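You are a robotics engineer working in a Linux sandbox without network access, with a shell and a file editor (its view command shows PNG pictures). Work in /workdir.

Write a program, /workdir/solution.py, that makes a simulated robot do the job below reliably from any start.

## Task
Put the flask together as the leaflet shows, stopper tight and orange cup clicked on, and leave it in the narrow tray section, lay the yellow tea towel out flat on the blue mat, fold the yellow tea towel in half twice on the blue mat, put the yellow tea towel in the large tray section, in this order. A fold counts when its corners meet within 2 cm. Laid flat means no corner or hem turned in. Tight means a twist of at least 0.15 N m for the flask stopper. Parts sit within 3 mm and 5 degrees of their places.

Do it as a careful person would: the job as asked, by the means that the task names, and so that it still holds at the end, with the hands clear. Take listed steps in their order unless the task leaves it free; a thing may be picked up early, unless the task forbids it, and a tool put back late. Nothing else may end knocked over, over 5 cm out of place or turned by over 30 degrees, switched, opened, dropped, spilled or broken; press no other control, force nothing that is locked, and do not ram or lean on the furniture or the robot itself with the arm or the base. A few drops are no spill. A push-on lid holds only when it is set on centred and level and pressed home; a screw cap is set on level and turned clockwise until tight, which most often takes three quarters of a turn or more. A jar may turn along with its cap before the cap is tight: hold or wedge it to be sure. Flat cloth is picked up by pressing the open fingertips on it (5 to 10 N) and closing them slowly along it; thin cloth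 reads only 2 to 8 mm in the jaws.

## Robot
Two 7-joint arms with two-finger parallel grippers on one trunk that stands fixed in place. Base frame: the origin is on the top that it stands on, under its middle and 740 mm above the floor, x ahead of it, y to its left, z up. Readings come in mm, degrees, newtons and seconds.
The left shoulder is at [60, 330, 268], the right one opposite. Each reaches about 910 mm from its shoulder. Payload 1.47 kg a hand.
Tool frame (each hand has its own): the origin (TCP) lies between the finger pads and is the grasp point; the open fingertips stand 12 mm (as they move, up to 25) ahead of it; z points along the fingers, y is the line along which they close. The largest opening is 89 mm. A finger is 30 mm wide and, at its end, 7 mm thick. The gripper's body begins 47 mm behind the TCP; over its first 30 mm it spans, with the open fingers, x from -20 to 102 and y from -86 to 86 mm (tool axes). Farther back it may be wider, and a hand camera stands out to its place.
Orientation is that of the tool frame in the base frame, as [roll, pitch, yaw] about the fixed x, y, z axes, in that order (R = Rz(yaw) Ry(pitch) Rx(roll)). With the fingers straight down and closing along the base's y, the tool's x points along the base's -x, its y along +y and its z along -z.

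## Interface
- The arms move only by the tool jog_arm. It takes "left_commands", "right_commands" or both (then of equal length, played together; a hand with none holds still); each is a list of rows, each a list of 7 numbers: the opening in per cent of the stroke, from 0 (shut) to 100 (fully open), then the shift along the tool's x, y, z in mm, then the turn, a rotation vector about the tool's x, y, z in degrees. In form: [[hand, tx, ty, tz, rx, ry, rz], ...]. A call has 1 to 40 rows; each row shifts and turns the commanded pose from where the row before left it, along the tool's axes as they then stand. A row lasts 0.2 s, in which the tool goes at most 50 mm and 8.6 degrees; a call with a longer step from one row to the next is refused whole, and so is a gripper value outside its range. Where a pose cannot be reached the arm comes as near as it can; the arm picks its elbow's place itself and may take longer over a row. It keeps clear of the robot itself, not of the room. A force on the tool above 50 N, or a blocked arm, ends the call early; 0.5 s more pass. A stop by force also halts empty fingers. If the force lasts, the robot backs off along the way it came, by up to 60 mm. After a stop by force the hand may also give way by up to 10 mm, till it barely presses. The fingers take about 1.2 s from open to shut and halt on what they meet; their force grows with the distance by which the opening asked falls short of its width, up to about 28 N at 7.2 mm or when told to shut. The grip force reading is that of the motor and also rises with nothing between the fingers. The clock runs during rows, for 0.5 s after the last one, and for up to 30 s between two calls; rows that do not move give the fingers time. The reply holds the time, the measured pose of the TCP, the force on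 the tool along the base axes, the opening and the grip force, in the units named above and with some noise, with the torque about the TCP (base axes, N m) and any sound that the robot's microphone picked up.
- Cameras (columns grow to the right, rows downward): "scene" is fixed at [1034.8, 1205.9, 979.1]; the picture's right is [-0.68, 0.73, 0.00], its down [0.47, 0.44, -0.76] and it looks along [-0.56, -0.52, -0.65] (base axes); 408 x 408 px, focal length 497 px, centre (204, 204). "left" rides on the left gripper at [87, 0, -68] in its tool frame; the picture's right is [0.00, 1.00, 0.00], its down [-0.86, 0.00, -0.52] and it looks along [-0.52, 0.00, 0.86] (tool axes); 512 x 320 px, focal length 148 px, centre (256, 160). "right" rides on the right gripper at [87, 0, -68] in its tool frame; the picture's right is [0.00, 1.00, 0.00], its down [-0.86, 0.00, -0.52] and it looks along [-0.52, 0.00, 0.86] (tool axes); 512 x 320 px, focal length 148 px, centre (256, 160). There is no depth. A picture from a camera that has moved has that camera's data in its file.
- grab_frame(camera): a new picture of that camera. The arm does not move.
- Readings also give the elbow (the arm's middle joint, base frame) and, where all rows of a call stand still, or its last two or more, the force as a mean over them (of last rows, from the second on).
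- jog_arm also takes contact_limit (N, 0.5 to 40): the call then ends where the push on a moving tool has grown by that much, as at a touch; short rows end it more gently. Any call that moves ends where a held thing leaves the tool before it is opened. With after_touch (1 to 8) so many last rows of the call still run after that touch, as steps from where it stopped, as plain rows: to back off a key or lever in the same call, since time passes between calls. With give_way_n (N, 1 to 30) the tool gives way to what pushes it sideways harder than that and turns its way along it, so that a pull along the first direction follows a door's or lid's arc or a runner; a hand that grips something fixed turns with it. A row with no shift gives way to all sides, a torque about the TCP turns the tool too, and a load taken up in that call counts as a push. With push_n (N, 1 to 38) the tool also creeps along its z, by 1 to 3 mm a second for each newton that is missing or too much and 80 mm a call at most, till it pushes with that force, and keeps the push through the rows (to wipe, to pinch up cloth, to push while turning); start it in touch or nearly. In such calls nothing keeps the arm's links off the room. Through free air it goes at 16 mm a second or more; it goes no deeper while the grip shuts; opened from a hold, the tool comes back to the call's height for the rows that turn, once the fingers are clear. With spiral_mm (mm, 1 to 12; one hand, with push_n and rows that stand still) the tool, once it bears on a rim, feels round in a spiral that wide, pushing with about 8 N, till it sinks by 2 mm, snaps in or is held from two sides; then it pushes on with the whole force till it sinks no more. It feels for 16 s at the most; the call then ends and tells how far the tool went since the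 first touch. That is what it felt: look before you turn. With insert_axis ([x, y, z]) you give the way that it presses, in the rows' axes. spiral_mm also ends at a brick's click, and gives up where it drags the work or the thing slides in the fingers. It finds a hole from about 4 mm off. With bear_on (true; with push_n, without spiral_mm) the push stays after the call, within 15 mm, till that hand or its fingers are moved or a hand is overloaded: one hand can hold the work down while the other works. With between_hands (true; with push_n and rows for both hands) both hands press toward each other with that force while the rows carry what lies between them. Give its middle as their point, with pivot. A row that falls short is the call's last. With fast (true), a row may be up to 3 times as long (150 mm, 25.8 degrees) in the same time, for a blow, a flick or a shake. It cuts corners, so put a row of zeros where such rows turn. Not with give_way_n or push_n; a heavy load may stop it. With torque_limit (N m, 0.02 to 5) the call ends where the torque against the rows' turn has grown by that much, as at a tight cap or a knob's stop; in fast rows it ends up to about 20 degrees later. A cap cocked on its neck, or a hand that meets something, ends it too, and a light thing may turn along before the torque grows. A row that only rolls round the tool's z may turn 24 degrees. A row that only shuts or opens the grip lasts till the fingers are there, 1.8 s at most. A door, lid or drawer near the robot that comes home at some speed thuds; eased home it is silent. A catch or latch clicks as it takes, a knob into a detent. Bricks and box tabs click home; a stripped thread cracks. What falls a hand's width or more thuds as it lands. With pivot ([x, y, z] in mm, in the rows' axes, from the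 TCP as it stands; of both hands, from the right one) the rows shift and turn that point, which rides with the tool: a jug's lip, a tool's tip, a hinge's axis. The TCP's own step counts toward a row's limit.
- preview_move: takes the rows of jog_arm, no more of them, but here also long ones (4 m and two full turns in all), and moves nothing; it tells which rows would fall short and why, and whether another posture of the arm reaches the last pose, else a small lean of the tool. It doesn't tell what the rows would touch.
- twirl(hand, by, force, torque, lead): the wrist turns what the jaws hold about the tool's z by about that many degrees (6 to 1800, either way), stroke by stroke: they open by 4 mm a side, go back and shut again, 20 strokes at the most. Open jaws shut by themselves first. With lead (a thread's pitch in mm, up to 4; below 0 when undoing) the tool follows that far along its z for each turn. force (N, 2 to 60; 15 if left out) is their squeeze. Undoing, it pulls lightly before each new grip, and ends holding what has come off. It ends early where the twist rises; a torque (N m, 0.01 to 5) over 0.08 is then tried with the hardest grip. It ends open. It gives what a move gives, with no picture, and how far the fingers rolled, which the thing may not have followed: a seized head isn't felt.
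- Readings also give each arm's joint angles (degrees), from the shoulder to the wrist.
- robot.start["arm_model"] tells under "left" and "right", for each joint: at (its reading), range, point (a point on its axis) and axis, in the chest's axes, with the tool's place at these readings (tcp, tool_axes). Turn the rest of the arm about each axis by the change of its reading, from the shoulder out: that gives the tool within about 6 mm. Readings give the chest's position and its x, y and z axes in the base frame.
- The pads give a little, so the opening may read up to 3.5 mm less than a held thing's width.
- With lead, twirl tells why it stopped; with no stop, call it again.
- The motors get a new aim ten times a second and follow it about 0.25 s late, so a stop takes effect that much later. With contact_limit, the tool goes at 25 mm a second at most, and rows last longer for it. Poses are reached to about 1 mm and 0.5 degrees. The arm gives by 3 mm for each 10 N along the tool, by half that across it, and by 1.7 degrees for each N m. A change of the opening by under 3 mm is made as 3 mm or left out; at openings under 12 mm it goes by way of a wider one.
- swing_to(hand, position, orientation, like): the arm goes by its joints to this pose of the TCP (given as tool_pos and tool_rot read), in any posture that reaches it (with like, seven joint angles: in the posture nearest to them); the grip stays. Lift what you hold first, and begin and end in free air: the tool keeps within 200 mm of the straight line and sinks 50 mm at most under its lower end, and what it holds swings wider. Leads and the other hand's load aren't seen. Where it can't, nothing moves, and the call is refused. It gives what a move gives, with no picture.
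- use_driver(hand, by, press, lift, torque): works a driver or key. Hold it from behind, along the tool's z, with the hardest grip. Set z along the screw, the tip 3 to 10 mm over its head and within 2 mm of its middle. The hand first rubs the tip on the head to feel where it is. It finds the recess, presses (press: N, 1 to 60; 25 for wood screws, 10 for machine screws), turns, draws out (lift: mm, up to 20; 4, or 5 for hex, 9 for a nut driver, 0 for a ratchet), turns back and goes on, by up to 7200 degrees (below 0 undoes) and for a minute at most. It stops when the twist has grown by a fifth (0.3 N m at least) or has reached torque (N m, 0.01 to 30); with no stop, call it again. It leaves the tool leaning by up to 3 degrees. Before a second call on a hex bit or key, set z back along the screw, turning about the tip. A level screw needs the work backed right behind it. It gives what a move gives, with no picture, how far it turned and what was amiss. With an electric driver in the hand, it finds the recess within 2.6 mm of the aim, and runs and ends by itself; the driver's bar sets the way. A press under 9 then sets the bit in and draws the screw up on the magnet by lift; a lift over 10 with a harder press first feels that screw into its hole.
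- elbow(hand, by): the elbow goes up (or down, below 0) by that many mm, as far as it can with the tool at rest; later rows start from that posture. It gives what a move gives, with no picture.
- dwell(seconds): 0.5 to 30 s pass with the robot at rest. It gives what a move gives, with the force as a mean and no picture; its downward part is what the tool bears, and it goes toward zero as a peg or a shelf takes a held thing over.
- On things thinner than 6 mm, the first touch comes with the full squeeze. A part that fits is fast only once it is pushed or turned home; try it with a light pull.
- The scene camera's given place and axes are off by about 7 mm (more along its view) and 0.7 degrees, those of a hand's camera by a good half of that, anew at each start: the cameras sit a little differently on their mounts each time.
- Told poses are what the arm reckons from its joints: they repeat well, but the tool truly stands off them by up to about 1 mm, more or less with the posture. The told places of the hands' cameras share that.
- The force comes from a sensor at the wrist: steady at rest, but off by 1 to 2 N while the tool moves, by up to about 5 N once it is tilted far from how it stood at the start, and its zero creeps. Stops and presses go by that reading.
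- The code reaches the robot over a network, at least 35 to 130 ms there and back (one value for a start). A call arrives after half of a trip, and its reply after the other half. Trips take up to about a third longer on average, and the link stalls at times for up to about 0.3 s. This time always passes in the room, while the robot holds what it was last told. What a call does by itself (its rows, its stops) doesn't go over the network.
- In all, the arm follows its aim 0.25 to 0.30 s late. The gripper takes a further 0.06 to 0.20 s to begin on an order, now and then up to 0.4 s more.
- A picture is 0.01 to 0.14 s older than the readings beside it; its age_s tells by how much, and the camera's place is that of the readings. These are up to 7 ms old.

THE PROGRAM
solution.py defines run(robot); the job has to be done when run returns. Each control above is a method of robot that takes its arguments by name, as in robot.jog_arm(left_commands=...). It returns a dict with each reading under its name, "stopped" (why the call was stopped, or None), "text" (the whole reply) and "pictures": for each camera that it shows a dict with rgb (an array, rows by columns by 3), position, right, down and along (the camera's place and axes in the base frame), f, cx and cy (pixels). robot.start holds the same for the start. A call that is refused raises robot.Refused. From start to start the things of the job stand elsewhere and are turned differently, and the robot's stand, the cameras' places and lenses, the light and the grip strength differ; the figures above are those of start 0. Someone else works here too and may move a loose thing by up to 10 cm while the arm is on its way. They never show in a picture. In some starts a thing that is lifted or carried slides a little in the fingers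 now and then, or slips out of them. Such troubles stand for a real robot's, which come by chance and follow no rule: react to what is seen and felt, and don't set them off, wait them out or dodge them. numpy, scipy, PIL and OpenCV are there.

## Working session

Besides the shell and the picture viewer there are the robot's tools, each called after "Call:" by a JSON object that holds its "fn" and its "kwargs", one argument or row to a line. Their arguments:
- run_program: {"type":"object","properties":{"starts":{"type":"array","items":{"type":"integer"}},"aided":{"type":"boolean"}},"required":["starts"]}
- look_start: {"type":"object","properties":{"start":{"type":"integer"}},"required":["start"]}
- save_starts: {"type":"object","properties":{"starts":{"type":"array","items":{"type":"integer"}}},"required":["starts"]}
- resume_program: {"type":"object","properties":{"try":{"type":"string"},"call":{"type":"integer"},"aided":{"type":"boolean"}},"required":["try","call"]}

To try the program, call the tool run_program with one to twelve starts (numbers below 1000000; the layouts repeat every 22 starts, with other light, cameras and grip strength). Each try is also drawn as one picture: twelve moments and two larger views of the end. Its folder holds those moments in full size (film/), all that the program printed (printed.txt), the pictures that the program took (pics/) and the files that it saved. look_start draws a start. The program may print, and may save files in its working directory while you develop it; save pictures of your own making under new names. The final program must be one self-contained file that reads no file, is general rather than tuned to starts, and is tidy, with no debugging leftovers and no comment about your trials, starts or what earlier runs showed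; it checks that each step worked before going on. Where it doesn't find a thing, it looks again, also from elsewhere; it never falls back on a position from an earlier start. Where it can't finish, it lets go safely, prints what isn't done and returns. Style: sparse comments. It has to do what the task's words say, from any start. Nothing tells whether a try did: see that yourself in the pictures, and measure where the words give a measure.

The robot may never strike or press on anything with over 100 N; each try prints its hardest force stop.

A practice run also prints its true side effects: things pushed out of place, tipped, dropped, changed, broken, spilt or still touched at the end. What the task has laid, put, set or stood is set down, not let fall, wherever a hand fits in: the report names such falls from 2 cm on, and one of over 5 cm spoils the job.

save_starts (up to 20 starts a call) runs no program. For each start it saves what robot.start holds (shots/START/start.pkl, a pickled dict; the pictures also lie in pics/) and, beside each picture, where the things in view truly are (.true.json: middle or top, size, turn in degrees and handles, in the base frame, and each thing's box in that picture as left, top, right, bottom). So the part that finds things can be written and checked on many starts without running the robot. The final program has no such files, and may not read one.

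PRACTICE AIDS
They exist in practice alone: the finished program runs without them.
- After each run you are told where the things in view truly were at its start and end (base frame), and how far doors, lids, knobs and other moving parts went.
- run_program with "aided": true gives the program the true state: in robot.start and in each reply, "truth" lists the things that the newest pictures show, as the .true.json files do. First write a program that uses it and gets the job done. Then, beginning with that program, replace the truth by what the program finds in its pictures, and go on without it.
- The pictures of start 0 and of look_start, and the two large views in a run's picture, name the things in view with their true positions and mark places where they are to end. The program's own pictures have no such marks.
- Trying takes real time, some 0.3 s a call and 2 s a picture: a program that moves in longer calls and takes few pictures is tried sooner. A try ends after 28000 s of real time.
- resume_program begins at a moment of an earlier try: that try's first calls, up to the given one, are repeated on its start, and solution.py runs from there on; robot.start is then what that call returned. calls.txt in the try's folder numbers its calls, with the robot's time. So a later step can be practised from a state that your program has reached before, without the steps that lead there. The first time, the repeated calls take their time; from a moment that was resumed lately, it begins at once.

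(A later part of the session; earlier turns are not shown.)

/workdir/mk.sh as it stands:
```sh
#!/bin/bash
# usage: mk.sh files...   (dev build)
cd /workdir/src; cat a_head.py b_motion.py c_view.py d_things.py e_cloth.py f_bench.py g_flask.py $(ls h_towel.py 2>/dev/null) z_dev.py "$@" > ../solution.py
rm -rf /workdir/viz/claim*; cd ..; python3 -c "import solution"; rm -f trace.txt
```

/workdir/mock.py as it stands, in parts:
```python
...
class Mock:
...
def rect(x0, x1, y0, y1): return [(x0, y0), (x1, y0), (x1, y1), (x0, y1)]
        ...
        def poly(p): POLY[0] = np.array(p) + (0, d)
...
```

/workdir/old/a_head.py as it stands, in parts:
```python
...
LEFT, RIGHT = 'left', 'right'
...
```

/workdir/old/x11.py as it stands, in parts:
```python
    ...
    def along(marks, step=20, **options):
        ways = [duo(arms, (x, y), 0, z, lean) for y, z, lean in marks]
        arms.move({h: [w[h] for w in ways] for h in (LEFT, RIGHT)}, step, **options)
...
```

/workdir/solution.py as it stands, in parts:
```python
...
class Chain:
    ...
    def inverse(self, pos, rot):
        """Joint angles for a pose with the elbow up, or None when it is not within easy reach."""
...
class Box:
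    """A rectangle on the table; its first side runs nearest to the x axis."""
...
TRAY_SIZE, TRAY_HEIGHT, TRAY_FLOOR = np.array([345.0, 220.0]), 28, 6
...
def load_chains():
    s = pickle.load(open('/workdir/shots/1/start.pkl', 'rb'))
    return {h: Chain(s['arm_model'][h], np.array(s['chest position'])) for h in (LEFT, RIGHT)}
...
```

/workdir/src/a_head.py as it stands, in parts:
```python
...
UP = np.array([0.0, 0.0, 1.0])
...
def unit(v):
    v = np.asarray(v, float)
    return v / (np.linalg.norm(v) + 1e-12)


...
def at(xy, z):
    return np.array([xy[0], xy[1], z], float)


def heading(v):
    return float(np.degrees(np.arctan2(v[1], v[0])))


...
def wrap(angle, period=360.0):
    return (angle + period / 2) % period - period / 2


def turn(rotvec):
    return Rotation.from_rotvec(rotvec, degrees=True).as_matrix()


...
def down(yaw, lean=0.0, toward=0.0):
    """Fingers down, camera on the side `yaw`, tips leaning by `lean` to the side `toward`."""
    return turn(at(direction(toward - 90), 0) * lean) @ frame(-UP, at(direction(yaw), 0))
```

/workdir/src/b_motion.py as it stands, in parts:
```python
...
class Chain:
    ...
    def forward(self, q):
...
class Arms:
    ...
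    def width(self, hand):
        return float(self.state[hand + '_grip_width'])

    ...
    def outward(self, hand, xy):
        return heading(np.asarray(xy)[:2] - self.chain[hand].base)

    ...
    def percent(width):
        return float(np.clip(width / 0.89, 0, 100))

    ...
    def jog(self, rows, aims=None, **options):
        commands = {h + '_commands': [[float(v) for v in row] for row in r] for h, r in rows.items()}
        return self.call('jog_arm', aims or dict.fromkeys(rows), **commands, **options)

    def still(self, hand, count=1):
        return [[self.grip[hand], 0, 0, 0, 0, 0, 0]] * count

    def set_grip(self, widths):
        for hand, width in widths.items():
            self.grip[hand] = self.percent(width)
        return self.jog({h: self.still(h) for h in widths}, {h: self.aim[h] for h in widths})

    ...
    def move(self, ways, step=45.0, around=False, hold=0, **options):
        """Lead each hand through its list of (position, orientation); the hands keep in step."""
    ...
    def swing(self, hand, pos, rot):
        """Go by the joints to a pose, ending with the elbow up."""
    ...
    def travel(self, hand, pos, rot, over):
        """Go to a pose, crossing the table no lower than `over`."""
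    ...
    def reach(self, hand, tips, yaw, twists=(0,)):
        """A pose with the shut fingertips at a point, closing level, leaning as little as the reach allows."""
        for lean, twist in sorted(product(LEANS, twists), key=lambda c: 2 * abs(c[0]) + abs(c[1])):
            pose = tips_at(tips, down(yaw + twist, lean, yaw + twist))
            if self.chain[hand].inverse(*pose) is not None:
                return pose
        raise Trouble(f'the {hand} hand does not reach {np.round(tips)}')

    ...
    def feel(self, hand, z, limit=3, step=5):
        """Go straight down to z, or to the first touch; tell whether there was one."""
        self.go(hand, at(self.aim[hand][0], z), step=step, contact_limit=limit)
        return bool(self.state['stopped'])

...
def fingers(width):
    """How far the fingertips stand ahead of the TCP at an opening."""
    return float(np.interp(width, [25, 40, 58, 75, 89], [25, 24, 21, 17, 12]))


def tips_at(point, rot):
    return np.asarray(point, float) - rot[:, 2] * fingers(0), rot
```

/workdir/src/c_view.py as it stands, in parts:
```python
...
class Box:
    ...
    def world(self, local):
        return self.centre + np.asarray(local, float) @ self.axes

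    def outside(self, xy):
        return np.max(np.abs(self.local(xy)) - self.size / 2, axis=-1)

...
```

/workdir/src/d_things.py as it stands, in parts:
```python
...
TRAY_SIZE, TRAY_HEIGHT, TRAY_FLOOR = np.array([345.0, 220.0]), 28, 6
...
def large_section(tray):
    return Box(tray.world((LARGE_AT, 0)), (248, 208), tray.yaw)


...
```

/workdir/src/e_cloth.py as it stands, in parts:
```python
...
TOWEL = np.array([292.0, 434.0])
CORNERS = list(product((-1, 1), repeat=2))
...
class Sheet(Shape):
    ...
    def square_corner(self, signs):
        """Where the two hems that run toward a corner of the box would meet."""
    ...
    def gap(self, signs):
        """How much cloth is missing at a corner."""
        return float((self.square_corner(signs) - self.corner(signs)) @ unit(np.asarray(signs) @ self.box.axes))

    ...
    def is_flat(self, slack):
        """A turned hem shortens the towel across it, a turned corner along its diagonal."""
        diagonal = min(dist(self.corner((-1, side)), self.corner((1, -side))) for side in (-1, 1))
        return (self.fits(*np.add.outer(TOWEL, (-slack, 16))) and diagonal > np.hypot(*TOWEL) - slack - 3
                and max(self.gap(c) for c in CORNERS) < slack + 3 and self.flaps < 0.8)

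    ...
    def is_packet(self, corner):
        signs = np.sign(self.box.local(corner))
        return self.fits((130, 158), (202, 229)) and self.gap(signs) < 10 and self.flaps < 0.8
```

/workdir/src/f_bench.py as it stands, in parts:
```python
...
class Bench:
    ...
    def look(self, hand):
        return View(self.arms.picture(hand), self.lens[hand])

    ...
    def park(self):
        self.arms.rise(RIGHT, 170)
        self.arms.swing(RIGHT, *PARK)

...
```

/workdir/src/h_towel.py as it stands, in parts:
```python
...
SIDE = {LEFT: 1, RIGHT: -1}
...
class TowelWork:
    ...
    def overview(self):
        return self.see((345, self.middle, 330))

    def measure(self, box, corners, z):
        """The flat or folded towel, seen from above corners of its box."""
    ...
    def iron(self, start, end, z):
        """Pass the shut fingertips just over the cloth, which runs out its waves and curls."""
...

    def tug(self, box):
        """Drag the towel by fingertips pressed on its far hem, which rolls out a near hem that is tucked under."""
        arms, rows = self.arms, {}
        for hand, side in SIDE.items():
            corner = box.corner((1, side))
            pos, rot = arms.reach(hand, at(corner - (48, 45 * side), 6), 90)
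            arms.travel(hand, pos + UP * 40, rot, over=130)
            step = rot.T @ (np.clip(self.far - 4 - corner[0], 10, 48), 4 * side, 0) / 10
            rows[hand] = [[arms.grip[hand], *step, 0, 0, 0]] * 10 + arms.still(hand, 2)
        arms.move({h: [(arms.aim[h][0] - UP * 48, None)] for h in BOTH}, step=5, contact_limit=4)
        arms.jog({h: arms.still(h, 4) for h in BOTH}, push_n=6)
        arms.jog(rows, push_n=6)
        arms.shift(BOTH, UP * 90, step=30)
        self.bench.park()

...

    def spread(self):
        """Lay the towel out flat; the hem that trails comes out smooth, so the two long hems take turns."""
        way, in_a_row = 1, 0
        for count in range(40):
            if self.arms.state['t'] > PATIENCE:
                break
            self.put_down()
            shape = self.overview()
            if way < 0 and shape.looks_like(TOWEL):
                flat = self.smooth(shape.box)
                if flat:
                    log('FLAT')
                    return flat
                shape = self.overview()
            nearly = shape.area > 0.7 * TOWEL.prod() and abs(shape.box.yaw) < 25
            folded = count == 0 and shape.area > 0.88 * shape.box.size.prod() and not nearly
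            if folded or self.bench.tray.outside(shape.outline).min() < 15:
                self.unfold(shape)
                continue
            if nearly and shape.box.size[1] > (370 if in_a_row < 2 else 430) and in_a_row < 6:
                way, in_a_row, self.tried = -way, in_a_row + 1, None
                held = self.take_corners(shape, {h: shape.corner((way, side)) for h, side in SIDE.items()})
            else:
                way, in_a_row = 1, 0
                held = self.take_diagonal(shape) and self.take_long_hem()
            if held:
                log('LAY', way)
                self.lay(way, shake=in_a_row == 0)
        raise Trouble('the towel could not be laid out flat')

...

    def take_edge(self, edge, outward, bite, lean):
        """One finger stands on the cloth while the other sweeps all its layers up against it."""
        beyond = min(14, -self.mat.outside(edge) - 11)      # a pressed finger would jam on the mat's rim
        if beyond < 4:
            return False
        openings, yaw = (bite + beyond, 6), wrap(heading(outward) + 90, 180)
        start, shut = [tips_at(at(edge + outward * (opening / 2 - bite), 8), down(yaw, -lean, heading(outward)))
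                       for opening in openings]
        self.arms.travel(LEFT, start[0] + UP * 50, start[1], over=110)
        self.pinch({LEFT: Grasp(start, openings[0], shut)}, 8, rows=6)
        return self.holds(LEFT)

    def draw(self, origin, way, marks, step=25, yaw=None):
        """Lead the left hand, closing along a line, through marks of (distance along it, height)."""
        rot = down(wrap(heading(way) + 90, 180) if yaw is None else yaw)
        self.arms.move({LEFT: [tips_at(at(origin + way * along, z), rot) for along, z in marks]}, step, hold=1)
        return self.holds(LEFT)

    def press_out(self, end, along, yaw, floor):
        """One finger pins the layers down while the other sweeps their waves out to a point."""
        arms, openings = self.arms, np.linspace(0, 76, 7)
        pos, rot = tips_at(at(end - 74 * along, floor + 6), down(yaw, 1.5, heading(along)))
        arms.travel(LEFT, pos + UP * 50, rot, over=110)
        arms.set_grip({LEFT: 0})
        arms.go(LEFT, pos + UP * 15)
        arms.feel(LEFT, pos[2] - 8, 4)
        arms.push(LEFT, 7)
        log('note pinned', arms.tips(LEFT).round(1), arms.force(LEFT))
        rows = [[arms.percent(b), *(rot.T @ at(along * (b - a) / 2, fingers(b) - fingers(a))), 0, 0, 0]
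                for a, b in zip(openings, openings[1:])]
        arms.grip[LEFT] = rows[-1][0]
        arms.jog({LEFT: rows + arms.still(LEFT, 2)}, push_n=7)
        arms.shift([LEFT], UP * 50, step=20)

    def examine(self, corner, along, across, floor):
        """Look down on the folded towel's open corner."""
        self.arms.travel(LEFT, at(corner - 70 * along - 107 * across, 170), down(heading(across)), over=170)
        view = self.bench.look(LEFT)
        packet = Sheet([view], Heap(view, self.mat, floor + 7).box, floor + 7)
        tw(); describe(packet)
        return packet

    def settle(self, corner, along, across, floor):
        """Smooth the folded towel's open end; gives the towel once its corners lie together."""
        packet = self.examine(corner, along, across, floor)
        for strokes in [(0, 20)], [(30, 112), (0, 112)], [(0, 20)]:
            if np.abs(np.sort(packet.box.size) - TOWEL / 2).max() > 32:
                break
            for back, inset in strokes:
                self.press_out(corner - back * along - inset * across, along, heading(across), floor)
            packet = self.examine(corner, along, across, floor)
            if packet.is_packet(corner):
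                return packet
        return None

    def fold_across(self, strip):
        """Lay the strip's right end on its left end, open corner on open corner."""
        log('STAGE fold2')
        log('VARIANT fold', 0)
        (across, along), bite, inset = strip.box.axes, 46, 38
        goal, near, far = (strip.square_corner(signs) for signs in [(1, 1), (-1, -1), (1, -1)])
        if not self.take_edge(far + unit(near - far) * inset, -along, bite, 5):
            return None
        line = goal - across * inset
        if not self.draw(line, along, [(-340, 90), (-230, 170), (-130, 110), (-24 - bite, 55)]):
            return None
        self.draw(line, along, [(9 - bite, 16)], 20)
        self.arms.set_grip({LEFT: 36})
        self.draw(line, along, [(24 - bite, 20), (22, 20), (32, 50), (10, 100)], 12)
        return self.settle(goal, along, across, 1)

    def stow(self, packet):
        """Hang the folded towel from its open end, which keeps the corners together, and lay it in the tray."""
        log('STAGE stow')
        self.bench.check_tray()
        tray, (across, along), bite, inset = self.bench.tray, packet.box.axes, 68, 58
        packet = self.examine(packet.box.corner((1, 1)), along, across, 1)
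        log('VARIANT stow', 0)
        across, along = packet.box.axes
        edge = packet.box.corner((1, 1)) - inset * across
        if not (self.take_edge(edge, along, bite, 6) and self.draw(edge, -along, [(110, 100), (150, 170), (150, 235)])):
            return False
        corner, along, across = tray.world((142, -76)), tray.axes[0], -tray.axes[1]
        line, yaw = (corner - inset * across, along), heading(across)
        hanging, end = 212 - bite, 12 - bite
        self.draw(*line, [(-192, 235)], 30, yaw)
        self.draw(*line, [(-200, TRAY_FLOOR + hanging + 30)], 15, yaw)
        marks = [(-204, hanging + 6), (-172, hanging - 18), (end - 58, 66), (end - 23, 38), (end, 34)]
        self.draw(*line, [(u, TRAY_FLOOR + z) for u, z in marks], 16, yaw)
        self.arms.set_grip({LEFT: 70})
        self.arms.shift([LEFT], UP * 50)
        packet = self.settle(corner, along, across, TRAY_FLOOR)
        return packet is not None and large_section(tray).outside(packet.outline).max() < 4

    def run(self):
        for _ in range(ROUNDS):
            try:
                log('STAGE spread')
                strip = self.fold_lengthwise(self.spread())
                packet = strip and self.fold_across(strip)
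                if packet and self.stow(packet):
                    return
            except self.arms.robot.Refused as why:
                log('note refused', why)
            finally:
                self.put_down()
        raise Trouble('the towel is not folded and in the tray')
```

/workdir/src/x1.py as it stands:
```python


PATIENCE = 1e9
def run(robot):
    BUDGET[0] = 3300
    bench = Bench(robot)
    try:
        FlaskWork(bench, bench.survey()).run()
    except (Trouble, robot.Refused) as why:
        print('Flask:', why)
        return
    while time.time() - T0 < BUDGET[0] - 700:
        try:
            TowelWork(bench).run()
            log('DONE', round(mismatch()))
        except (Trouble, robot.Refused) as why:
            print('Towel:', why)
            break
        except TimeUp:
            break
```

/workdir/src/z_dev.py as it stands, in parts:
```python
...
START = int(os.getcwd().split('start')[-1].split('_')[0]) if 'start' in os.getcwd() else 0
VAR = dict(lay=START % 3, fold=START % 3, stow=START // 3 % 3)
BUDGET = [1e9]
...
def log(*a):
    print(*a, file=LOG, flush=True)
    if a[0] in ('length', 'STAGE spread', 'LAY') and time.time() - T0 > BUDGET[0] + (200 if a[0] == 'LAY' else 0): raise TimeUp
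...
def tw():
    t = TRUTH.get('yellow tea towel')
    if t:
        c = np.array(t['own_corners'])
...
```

```bash
cd /workdir; python3 - <<'E'
p='src/h_towel.py'; s=open(p).read()
a=s.index("    def tug(self, box):"); b=s.index("    def spread(self):")
s=s[:a]+'''    def drag(self, shifts, depth):
        """Press the open fingertips down on the cloth and slide it along."""
        arms = self.arms
        count = int(max(np.linalg.norm(shift) for shift in shifts.values()) / 6) + 3
        rows = {h: [[arms.grip[h], *(arms.rot(h).T @ at(shift, 0) / count), 0, 0, 0]] * count + arms.still(h, 2)
                for h, shift in shifts.items()}
        arms.move({h: [(arms.aim[h][0] - UP * depth, None)] for h in shifts}, step=5, contact_limit=4)
        arms.jog({h: arms.still(h, 4) for h in shifts}, push_n=6)
        arms.jog(rows, push_n=6)
        arms.shift(shifts, UP * 90, step=30)

    def tug(self, box):
        """Drag the towel into place by its far hem, which rolls out a near hem that is tucked under."""
        log('note tug')
        sideways, shifts = np.clip(self.middle - box.corner((1, 0))[1], -60, 60), {}
        for hand, side in SIDE.items():
            pos, rot = self.arms.reach(hand, at(box.world((box.size / 2 - (48, 45)) * (1, side)), 6), 90)
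            self.arms.travel(hand, pos + UP * 40, rot, over=130)
            shifts[hand] = np.clip(self.far - 4 - box.corner((1, side))[0], 10, 120), sideways + 4 * side
        self.drag(shifts, 48)
        self.bench.park()

    def smooth(self, box):
        """Draw out tucked hems and press out curled corners; gives the towel if it then lies flat on the mat."""
        self.tug(box)
        for attempt in range(3):
            sheet = self.measure(self.overview().box, [(1, 1), (-1, 1), (-1, -1), (1, -1)], 3)
            astray = self.mat.outside(sheet.outline).max() > 8
            if sheet.is_flat(self.slack) and not astray:
                return sheet
            curled = [c for c in CORNERS if sheet.gap(c) > 5]
            if attempt == 2 or not (curled or astray):
                break
            for c in curled:
                log('note curl', c, attempt)
                if attempt:
                    self.iron(sheet.square_corner(c) - 48 * np.array(c), sheet.square_corner(c) + 13 * np.array(c), 7.5)
                else:
                    corner, yaw = sheet.square_corner(c), wrap(heading(c), 180) + 90
                    self.press_out(corner, unit(c), yaw - 180 * (yaw > 90 + self.arms.outward(LEFT, corner)), 1)
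                    self.arms.set_grip({LEFT: 44})
            if astray:
                self.tug(sheet.box)
        self.slack = min(self.slack + 1, 12)
        return None

'''+s[b:]
s=s.replace('''        pos, rot = tips_at(at(end - 74 * along, floor + 6), down(yaw, 1.5, heading(along)))
''','''        pin = at(end - 74 * along, floor + 6)
        pos, rot = tips_at(pin, turn(1.5 * np.cross(at(along, 0), UP)) @ arms.reach(LEFT, pin, yaw)[1])
''')
s=s.replace("arms.feel(LEFT, pos[2] - 8, 4)","arms.feel(LEFT, pos[2] - 8, 4)")
a=s.index("    def settle(self"); b=s.index("    def fold_across(")
s=s[:a]+'''    def settle(self, corner, along, across, floor, strokes):
        """Smooth the folded towel's open end; gives the towel once its corners lie together."""
        for series in strokes, [(0, 20)], [(30, 112), (0, 112)], [(0, 20)]:
            for back, inset in series:
                self.press_out(corner - back * along - inset * across, along, heading(across), floor)
            packet = self.examine(corner, along, across, floor)
            if packet.is_packet(corner):
                return packet
            if np.abs(np.sort(packet.box.size) - TOWEL / 2).max() > 45:
                break
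        return None

'''+s[b:]
s=s.replace('''        return self.settle(goal, along, across, 1)
''','''        self.examine(goal, along, across, 1)  # dev
        return self.settle(goal, along, across, 1, [(0, 20)])
''')
a=s.index("        corner, along, across = tray.world((142, -76))"); b=s.index("    def run(self):")
s=s[:a]+'''        corner, along, across = tray.world((152, -76)), tray.axes[0], -tray.axes[1]
        self.lay_in(corner - inset * across, along, heading(across), bite)
        self.examine(corner, along, across, TRAY_FLOOR)  # dev
        self.arms.travel(LEFT, at(tray.world((10, 0)), 65), down(tray.yaw), over=110)
        self.arms.set_grip({LEFT: 70})
        self.drag({LEFT: -22 * along}, 45)
        self.arms.travel(LEFT, at(corner - 170 * along - 107 * across, 170), down(heading(across)), over=170); self.bench.look(LEFT)  # dev
        self.arms.swing(LEFT, *tips_at(at(corner + 30 * across - 30 * along, 50), down(heading(across), 25, heading(-across)))); self.bench.look(LEFT)  # dev
        packet = self.settle(tray.world((142, -76)), along, across, TRAY_FLOOR, [])
        return packet is not None and large_section(tray).outside(packet.outline).max() < 4

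    def lay_in(self, end, along, yaw, bite):
        """Lay the hanging towel in the tray and open the leaning hand, so that the held end falls forward."""
        arms, hanging, held, lean = self.arms, 212 - bite, 8 - bite, 30
        lean = VAR['lean']  # dev

        def pose(distance, z, lean=0, opening=0):
            rot = down(yaw, lean, heading(along))
            upper = rot[:, 1] * np.sign(rot[:2, 1] @ along)
            return at(end + along * distance, TRAY_FLOOR + z) + upper * opening / 2 - rot[:, 2] * fingers(opening), rot

        arms.move({LEFT: [pose(-192, 229)]}, 30, hold=1)
        arms.move({LEFT: [pose(-200, hanging + 30)]}, 15, hold=1)
        marks = [(-204, hanging + 6), (-172, hanging - 18), (held - 54, 66, lean / 2), (held - 19, 32, lean), (held, 22, lean)]
        arms.move({LEFT: [pose(*mark) for mark in marks]}, 16, hold=1)
        self.bench.look(LEFT); log('note before', arms.width(LEFT)); tw()  # dev
        arms.grip[LEFT] = arms.percent(40)
        arms.move({LEFT: [pose(held, 22, lean, 40)]}, 3, hold=2)
        self.bench.look(LEFT); log('note open'); tw()  # dev
        arms.move({LEFT: [pose(distance, z, lean, 40) for distance, z in [(held + 14, 19), (10, 19), (10, 70)]]}, 10)

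'''+s[b:]
s=s.replace("        log('VARIANT stow', 0)\n","        log('VARIANT stow', VAR['lean'])\n").replace("        log('VARIANT fold', 0)\n","")
open(p,'w').write(s)
p='src/z_dev.py'; s=open(p).read()
s=s.replace("VAR = dict(lay=START % 3, fold=START % 3, stow=START // 3 % 3)","VAR = dict(lean=40 if START % 3 == 2 else 30)")
open(p,'w').write(s)
E
cat mock.py; ./mk.sh x1.py
```

```text
import pickle, sys, numpy as np, os
import solution as S
from solution import *
S.log = lambda *a: print(*a) if a and str(a[0]).startswith(('STAGE', 'reach', 'note unf')) else None
class Mock:
    class Refused(Exception): pass
    def __init__(self):
        self.start = pickle.load(open('/workdir/shots/1/start.pkl', 'rb'))
        self.s = {k: v for k, v in self.start.items() if k != 'pictures'}
        self.s['stopped'] = None; self.s['text'] = 'torque asked for'
        self.chain = S.load_chains()
        self.p = {h: np.array(self.s[h + '_tool_pos'], float) for h in BOTH}
        self.r = {h: Rotation.from_euler('xyz', self.s[h + '_tool_rot'], degrees=True).as_matrix() for h in BOTH}
        self.closed = 3; self.t = 0; self.n = 0
    def update(self, h, tag):
        q = self.chain[h].inverse(self.p[h], self.r[h])
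        if q is None: self.bad.append((h, self.p[h].round()))
        else: self.s[h + '_joint angles'] = list(q)
        self.s[h + '_tool_pos'] = list(self.p[h]); self.s[h + '_tool_rot'] = list(Rotation.from_matrix(self.r[h]).as_euler('xyz', degrees=True))
    def done(self):
        import traceback
        if self.bad: print('  unreachable', len(self.bad), self.bad[0], self.bad[-1], [f.name for f in traceback.extract_stack()[2:-5]][-3:])
        self.n += 1
        return dict(self.s)
    def jog_arm(self, left_commands=None, right_commands=None, **o):
        self.bad = []
        assert not (left_commands and right_commands) or len(left_commands) == len(right_commands)
        for h, rows in ((LEFT, left_commands), (RIGHT, right_commands)):
            assert rows is None or 0 < len(rows) <= 40
            for row in rows or []:
                assert np.linalg.norm(row[1:4]) <= 50 * (3 if o.get('fast') else 1) and np.linalg.norm(row[4:]) <= 8.6 and 0 <= row[0] <= 100, row
                self.p[h] = self.p[h] + self.r[h] @ row[1:4]; self.r[h] = self.r[h] @ turn(row[4:])
                self.s[h + '_grip_width'] = max(row[0] * 0.89, self.closed)
                self.update(h, 'jog')
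        return self.done()
    def swing_to(self, hand, position, orientation, like):
        self.bad = []
        self.p[hand] = np.array(position); self.r[hand] = Rotation.from_euler('xyz', orientation, degrees=True).as_matrix()
        self.update(hand, 'swing'); return self.done()
    def twirl(self, **k): self.bad = []; return self.done()
    elbow = twirl
POLY = [None]
def fake_mask(view, mat, z=3, grid=TABLE):
    m = np.zeros(TABLE.xy.shape[:2], np.uint8)
    cv2.fillPoly(m, [((np.array(POLY[0]) - TABLE.low) / 2)[:, ::-1].astype(np.int32)], 1)
    return m > 0
S.towel_mask = fake_mask
S.vote = lambda *a: np.zeros(3)
S.Heap.runs_along = lambda *a: 0.2
def fake_sheet(self, views, rough, z):
    Shape.__init__(self, TABLE, fake_mask(None, None)); self.flaps = 0.3; self.spans = [self.spans_along(a) for a in np.argsort(self.box.size)]
S.Sheet.__init__ = fake_sheet
def rect(x0, x1, y0, y1): return [(x0, y0), (x1, y0), (x1, y1), (x0, y1)]
def main():
  for my in (327, 277):
    print('mat', my); d = my - 327
    robot = Mock(); bench = Bench(robot)
    bench.mat = Box((267, my), (405, 515), 0); bench.tray = Box((280, 820 + d), TRAY_SIZE, 2)
    bench.look = lambda h: None; bench.check_tray = lambda: None
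    bench.park()
    if 'f' in sys.argv[1]:
        POLY[0] = rect(200, 330, 270, 540)
        P = dict(zip(PARTS, np.array([(84, 646), (169, 645), (248, 626), (356, 645), (500, 694.)])))
        S.find_parts = lambda *a: dict(P); S.find_top = lambda v, p, near, z: near
        work = FlaskWork(bench, [None])
        grasp = work.grasp
        def g(part, *a): robot.closed = part.width - 1; return grasp(part, *a)
        work.grasp = g
        press = work.press
        def pr(part, f): robot.closed = 0; press(part, f); return True
        work.press = pr
        work.run(); print('calls', robot.n)
    if 't' in sys.argv[1]:
        robot.closed = 3
        work = TowelWork(bench)
        def poly(p): POLY[0] = np.array(p) + (0, d)
        poly([(230, 300), (320, 270), (335, 511), (200, 400)]); shape = work.overview()
        poly([(205, 570), (300, 240), (440, 130), (420, 300)]); print(work.take_diagonal(shape))
        poly([(225, 610), (225, 100), (450, 230), (350, 350), (450, 460)]); print(work.take_long_hem())
        work.lay(1, True)
        for way, p in ((-1, rect(220, 515, 115, 552)), (-1, rect(220, 515, 115, 552)), (-1, rect(220, 515, 115, 552)), (1, rect(155, 452, 115, 552))):
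            poly(p); shape = work.overview()
            work.take_corners(shape, {h: shape.corner((way, side)) for h, side in SIDE.items()}); work.lay(way)
        poly(rect(140, 434, 115, 552)); flat = work.smooth(work.overview().box); print(flat)
        poly(rect(168, 462, 115, 552)); flat = work.smooth(work.overview().box)
        [work.iron(flat.square_corner(c) - 48 * np.array(c), flat.square_corner(c) + 13 * np.array(c), 7.5) for c in CORNERS]
        poly(rect(296, 444, 116, 552)); strip = work.fold_lengthwise(flat)
        poly(rect(296, 444, 335, 552)); packet = work.fold_across(strip); print(packet)
        S.Sheet.is_packet = lambda *a: False
        print(work.stow(packet)); work.settle(np.array([444., 552 + d]), np.array([0, 1.]), np.array([1., 0]), 1); print('calls', robot.n)
        S.Sheet.is_packet = lambda *a: True
        work.unfold(work.overview())
        poly(rect(230, 400, 740, 900)); work.unfold(work.overview())
        work.take({LEFT: (np.array([300., 400]), np.zeros(2), 0)}); work.put_down()
if __name__ == '__main__': main()
```

```bash
cd /workdir; python3 - <<'E'
p='src/h_towel.py'; s=open(p).read()
s=s.replace("def settle(self, corner, along, across, floor, strokes):","def settle(self, corner, along, across, floor):")
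s=s.replace('''        for series in strokes, [(0, 20)], [(30, 112), (0, 112)], [(0, 20)]:
            for back, inset in series:''','''        for strokes in [(0, 20)], [(30, 112), (0, 112)], [(0, 20)]:
            for back, inset in strokes:''')
s=s.replace("self.settle(goal, along, across, 1, [(0, 20)])","self.settle(goal, along, across, 1)")
s=s.replace("along, across, TRAY_FLOOR, [])","along, across, TRAY_FLOOR)")
s=s.replace("at(corner + 30 * across - 30 * along, 50)","at(corner - 15 * across - 30 * along, 45)")
s=s.replace("        self.arms.travel(LEFT, at(corner - 170 * along","        self.examine(corner, along, across, TRAY_FLOOR)  # dev\n        self.arms.travel(LEFT, at(corner - 170 * along")
open(p,'w').write(s)
p='mock.py'; s=open(p).read()
s=s.replace("        poly(rect(296, 444, 116, 552)); strip","        [work.press_out(flat.square_corner(c), unit(c), (wrap(heading(c), 180) + 90) - 180 * ((wrap(heading(c), 180) + 90) > 90 + work.arms.outward(LEFT, flat.square_corner(c))), 1) for c in CORNERS]\n        poly(rect(296, 444, 116, 552)); strip")
open(p,'w').write(s)
E
./mk.sh x1.py; python3 mock.py ft; rm -f trace.txt
```

```text
mat 327
calls 128
True
True
  unreachable 5 ('left', array([166., 545.,  33.])) ('left', array([133., 559.,  33.])) ['lay']
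  unreachable 1 ('left', array([114., 562.,  45.])) ('left', array([114., 562.,  45.])) ['lay', 'release', 'shift']
  unreachable 5 ('left', array([166., 545.,  33.])) ('left', array([133., 559.,  33.])) ['lay']
  unreachable 1 ('left', array([114., 562.,  45.])) ('left', array([114., 562.,  45.])) ['lay', 'release', 'shift']
  unreachable 5 ('left', array([166., 545.,  33.])) ('left', array([133., 559.,  33.])) ['lay']
  unreachable 1 ('left', array([114., 562.,  45.])) ('left', array([114., 562.,  45.])) ['lay', 'release', 'shift']
<solution.Sheet object at 0x7f889e09fcb0>
STAGE fold1
STAGE fold2
<solution.Sheet object at 0x7f88aff3fa80>
STAGE stow
  unreachable 3 ('left', array([312., 803.,  96.])) ('left', array([331., 804.,  72.])) ['stow', 'lay_in']
  unreachable 11 ('left', array([411., 807.,  56.])) ('left', array([448., 808., 107.])) ['stow', 'lay_in']
  unreachable 2 ('left', array([448., 808., 138.])) ('left', array([448., 808., 170.])) ['travel', 'rise', 'go']
False
calls 500
note unfold [397.04 505.04]
note unfold [353.04 786.96]
mat 277
calls 128
True
True
<solution.Sheet object at 0x7f889d85ea90>
STAGE fold1
STAGE fold2
<solution.Sheet object at 0x7f889d8631d0>
STAGE stow
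  unreachable 3 ('left', array([312., 753.,  96.])) ('left', array([331., 754.,  72.])) ['stow', 'lay_in']
  unreachable 8 ('left', array([439., 758.,  56.])) ('left', array([448., 758., 107.])) ['stow', 'lay_in']
  unreachable 2 ('left', array([448., 758., 138.])) ('left', array([448., 758., 170.])) ['travel', 'rise', 'go']
False
calls 500
note unfold [397.04 455.04]
note unfold [353.04 736.96]
```

```bash
cd /workdir; grep -E "jog_arm" runs/060_start2/trace.txt | sed -n 8,18p | cut -c1-200; python3 - <<'E'
import solution as S
from solution import *
ch=S.load_chains()[LEFT]; print(ch.range)
ch.range[6]=(-400,400)
for c,ty in (((257,830),5),((257,830),-5),((302,750),5),((302,750),-5),((257,750),-5),((302,830),-5)):
  tray=Box(c,TRAY_SIZE,ty); along=tray.axes[0]; end=tray.world((152,-18))
  for lean in 30,40:
    out=[]
    for d,z,l in [(-192,229,0),(-114,66,lean/2),(-79,32,lean),(-60,22,lean),(10,19,lean),(10,150,lean)]:
        q=ch.inverse(*tips_at(at(end+along*d,6+z),down(ty-90,l,ty)))
        out.append(None if q is None else (int(q[4]),int(q[5]),int(q[6])))
    print(c,ty,lean,out)
E
rm -f trace.txt
```

```text
  [14|246.6|607] jog_arm  L p[217.4,800.3,260.0] r[180,0,-94] F[-0.1,0.1,-0.2] M[-0.03,0.0,0.02] w6.0 g12 q[-30,5,-43,107,4,69,-168] 
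  [15|248.1|613] jog_arm  L p[209.6,800.5,205.8] r[180,0,-94] F[0.4,0.2,-0.5] M[-0.03,0.09,0.03] w6.0 g12 q[-31,8,-43,114,6,60,-170] 
  [16|251.9|632] jog_arm  L p[337.0,792.8,49.4] r[-150,0,-94] F[0.1,0.6,-0.3] M[-0.07,0.07,-0.05] w5.3 g28 q[-114,37,49,123,4,24,-170] 
  [18|254.4|640] jog_arm  L p[354.6,791.1,59.4] r[-150,0,-94] F[-0.1,0.5,-0.2] M[-0.07,-0.03,-0.06] w40.0 g0 q[-118,40,55,122,-8,25,-160] 
  [20|257.9|648] jog_arm  L p[424.4,787.2,106.7] r[-150,0,-94] F[0.2,0.4,-0.2] M[-0.05,0.02,-0.05] w40.0 g0 q[-109,38,55,115,-7,29,-152] 
  [21|258.9|649] jog_arm  L p[424.3,786.4,169.7] r[-150,0,-94] F[0.3,0.6,-0.3] M[-0.07,0.04,-0.05] w40.0 g0 q[-114,32,62,113,-3,36,-151] 
  [25|264.4|654] jog_arm  L p[268.7,814.8,87.1] r[180,0,-4] F[0.2,0.0,-0.2] M[-0.01,0.04,-0.01] w40.0 g0 q[-64,21,-2,114,1,45,-71] 
  [26|265.9|655] jog_arm  L p[268.7,814.8,87.0] r[180,0,-4] F[0.1,0.1,-0.2] M[-0.03,0.04,-0.01] w70.0 g0 q[-64,21,-2,114,1,45,-71] 
  [27|266.8|656] jog_arm  L p[268.4,814.4,51.5] r[180,0,-4] F[0.3,0.1,-0.3] M[0.0,0.07,0.0] w70.0 g0 q[-64,25,-2,115,2,40,-72] 
  [28|269.0|660] jog_arm {'contact_limit': 4} L p[268.9,815.6,27.8] r[180,0,-4] F[-0.2,-0.4,2.1] M[-0.05,0.03,0.0] w70.4 g1 q[-64,28,-2,115,2,37,-72] ["stopped in row 7 (left hand): the force on the t
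  [29|270.6|666] jog_arm {'push_n': 6} L p[269.1,815.5,27.4] r[180,0,-4] F[-0.4,-0.5,6.1] M[-0.1,0.02,-0.02] w70.4 g3 q[-64,28,-2,115,2,37,-72] 
[[-175.  175.]
 [-116.  118.]
 [-175.  175.]
 [  -3.  181.]
 [-175.  175.]
 [ -95.  178.]
 [-175.  175.]]
(257, 830) 5 30 [(0, 69, -156), (21, 38, -170), (52, 34, 162), (54, 32, 163), (52, 30, 171), (38, 42, -172)]
(257, 830) 5 40 [(0, 69, -156), (30, 37, -178), (68, 39, 146), (70, 38, 146), (71, 34, 151), (55, 41, 171)]
(257, 830) -5 30 [(0, 69, -167), (21, 41, 179), (48, 40, 156), (49, 38, 157), (50, 35, 163), (38, 47, 178)]
(257, 830) -5 40 [(0, 69, -167), (29, 41, 172), (60, 46, 143), (62, 44, 143), (66, 40, 147), (52, 49, 164)]
(302, 750) 5 30 [(0, 67, -147), (23, 31, -162), (62, 26, 161), (63, 25, 162), (61, 23, 171), (39, 34, -166)]
(302, 750) 5 40 [(0, 67, -147), (33, 30, -173), (80, 32, 141), (83, 31, 141), (84, 28, 147), (60, 33, 173)]
(302, 750) -5 30 [(0, 67, -158), (23, 35, -173), (56, 32, 156), (58, 31, 156), (58, 28, 163), (40, 40, -176)]
(302, 750) -5 40 [(0, 67, -158), (33, 34, 177), (71, 39, 140), (73, 37, 139), (77, 33, 144), (58, 40, 166)]
(257, 750) -5 30 [(0, 67, -164), (24, 35, -179), (55, 34, 152), (58, 32, 152), (60, 29, 158), (41, 41, 179)]
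(257, 750) -5 40 [(0, 67, -164), (33, 36, 171), (68, 41, 137), (71, 40, 136), (76, 36, 140), (57, 43, 163)]
(302, 830) -5 30 [(0, 70, -162), (21, 41, -175), (48, 38, 160), (50, 37, 161), (49, 34, 168), (37, 46, -177)]
(302, 830) -5 40 [(0, 70, -162), (29, 41, 177), (62, 43, 146), (64, 42, 146), (66, 38, 151), (53, 46, 168)]
```

```bash
cd /workdir; python3 - <<'E'
p='src/h_towel.py'; s=open(p).read()
s=s.replace("def take_edge(self, edge, outward, bite, lean):","def take_edge(self, edge, outward, bite, lean):")
s=s.replace("openings, yaw = (bite + beyond, 6), wrap(heading(outward) + 90, 180)","openings, yaw = (bite + beyond, 6), heading(outward) + 90")
s=s.replace('''    def draw(self, origin, way, marks, step=25, yaw=None):
        """Lead the left hand, closing along a line, through marks of (distance along it, height)."""
        rot = down(wrap(heading(way) + 90, 180) if yaw is None else yaw)
''','''    def draw(self, origin, way, marks, step=25, twist=0):
        """Lead the left hand, closing along a line, through marks of (distance along it, height)."""
        rot = down(heading(way) - 90 + twist)
''')
s=s.replace('''        if not (self.take_edge(edge, along, bite, 6) and self.draw(edge, -along, [(110, 100), (150, 170), (150, 235)])):
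            return False
''','''        if not (self.take_edge(edge, along, bite, 6) and self.draw(edge, -along, [(110, 100)])
                and self.draw(edge, -along, [(150, 170), (150, 235)], twist=-14)):
            return False
''')
s=s.replace("self.lay_in(corner - inset * across, along, heading(across), bite)","self.lay_in(corner - inset * across, along, bite)")
s=s.replace("def lay_in(self, end, along, yaw, bite):","def lay_in(self, end, along, bite):")
s=s.replace('''            rot = down(yaw, lean, heading(along))
            upper = rot[:, 1] * np.sign(rot[:2, 1] @ along)
            return at(end + along * distance, TRAY_FLOOR + z) + upper * opening / 2 - rot[:, 2] * fingers(opening), rot
''','''            rot = down(heading(along) + 90, lean, heading(along))
            return at(end + along * distance, TRAY_FLOOR + z) + rot @ (0, opening / 2, -fingers(opening)), rot
''')
open(p,'w').write(s)
E
./mk.sh x1.py; python3 mock.py t | grep -v "'lay'"; python3 - <<'E'
import solution as S
from solution import *
print(down(90,30,0).round(2))
ch=S.load_chains()[LEFT]
for x in 375,390,405:
  for y in 425,475,500:
    for yaw in (177,183):
        print(x,y,yaw,[None if q is None else int(q[6]) for q in [ch.inverse(*tips_at((x,y+d,z),down(yaw,-6,90))) for d,z in ((36,58),(36,110),(36,8),(0,8))]],end=' | ')
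    print()
E
rm -f trace.txt
```

```text
mat 327
True
True
<solution.Sheet object at 0x7fd3031ffb60>
STAGE fold1
STAGE fold2
<solution.Sheet object at 0x7fd31513fa80>
STAGE stow
False
calls 374
note unfold [397.04 505.04]
note unfold [353.04 786.96]
mat 277
True
True
<solution.Sheet object at 0x7fd302a36a90>
STAGE fold1
STAGE fold2
<solution.Sheet object at 0x7fd302a3ac50>
STAGE stow
  unreachable 2 ('left', array([386., 392., 125.])) ('left', array([386., 392., 125.])) ['stow', 'draw']
False
calls 374
note unfold [397.04 455.04]
note unfold [353.04 736.96]
[[ 0.    0.87  0.5 ]
 [ 1.   -0.    0.  ]
 [ 0.    0.5  -0.87]]
375 425 177 [144, 146, 142, 146] | 375 425 183 [150, 152, 148, 152] | 
375 475 177 [138, 139, 136, 140] | 375 475 183 [144, 145, 142, 146] | 
375 500 177 [135, 136, 133, 137] | 375 500 183 [141, 142, 139, 143] | 
390 425 177 [145, 147, 143, 147] | 390 425 183 [151, 153, 149, 153] | 
390 475 177 [139, 140, 137, 141] | 390 475 183 [145, 146, 143, 147] | 
390 500 177 [136, 138, 134, 138] | 390 500 183 [142, 144, 140, 144] | 
405 425 177 [146, 148, 144, 148] | 405 425 183 [152, 154, 150, 154] | 
405 475 177 [140, 142, 138, 142] | 405 475 183 [146, 148, 144, 148] | 
405 500 177 [137, 139, 136, 139] | 405 500 183 [143, 145, 142, 145] | 
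```

```bash
cd /workdir; ./mk.sh x1.py
```

```text
(no output)
```

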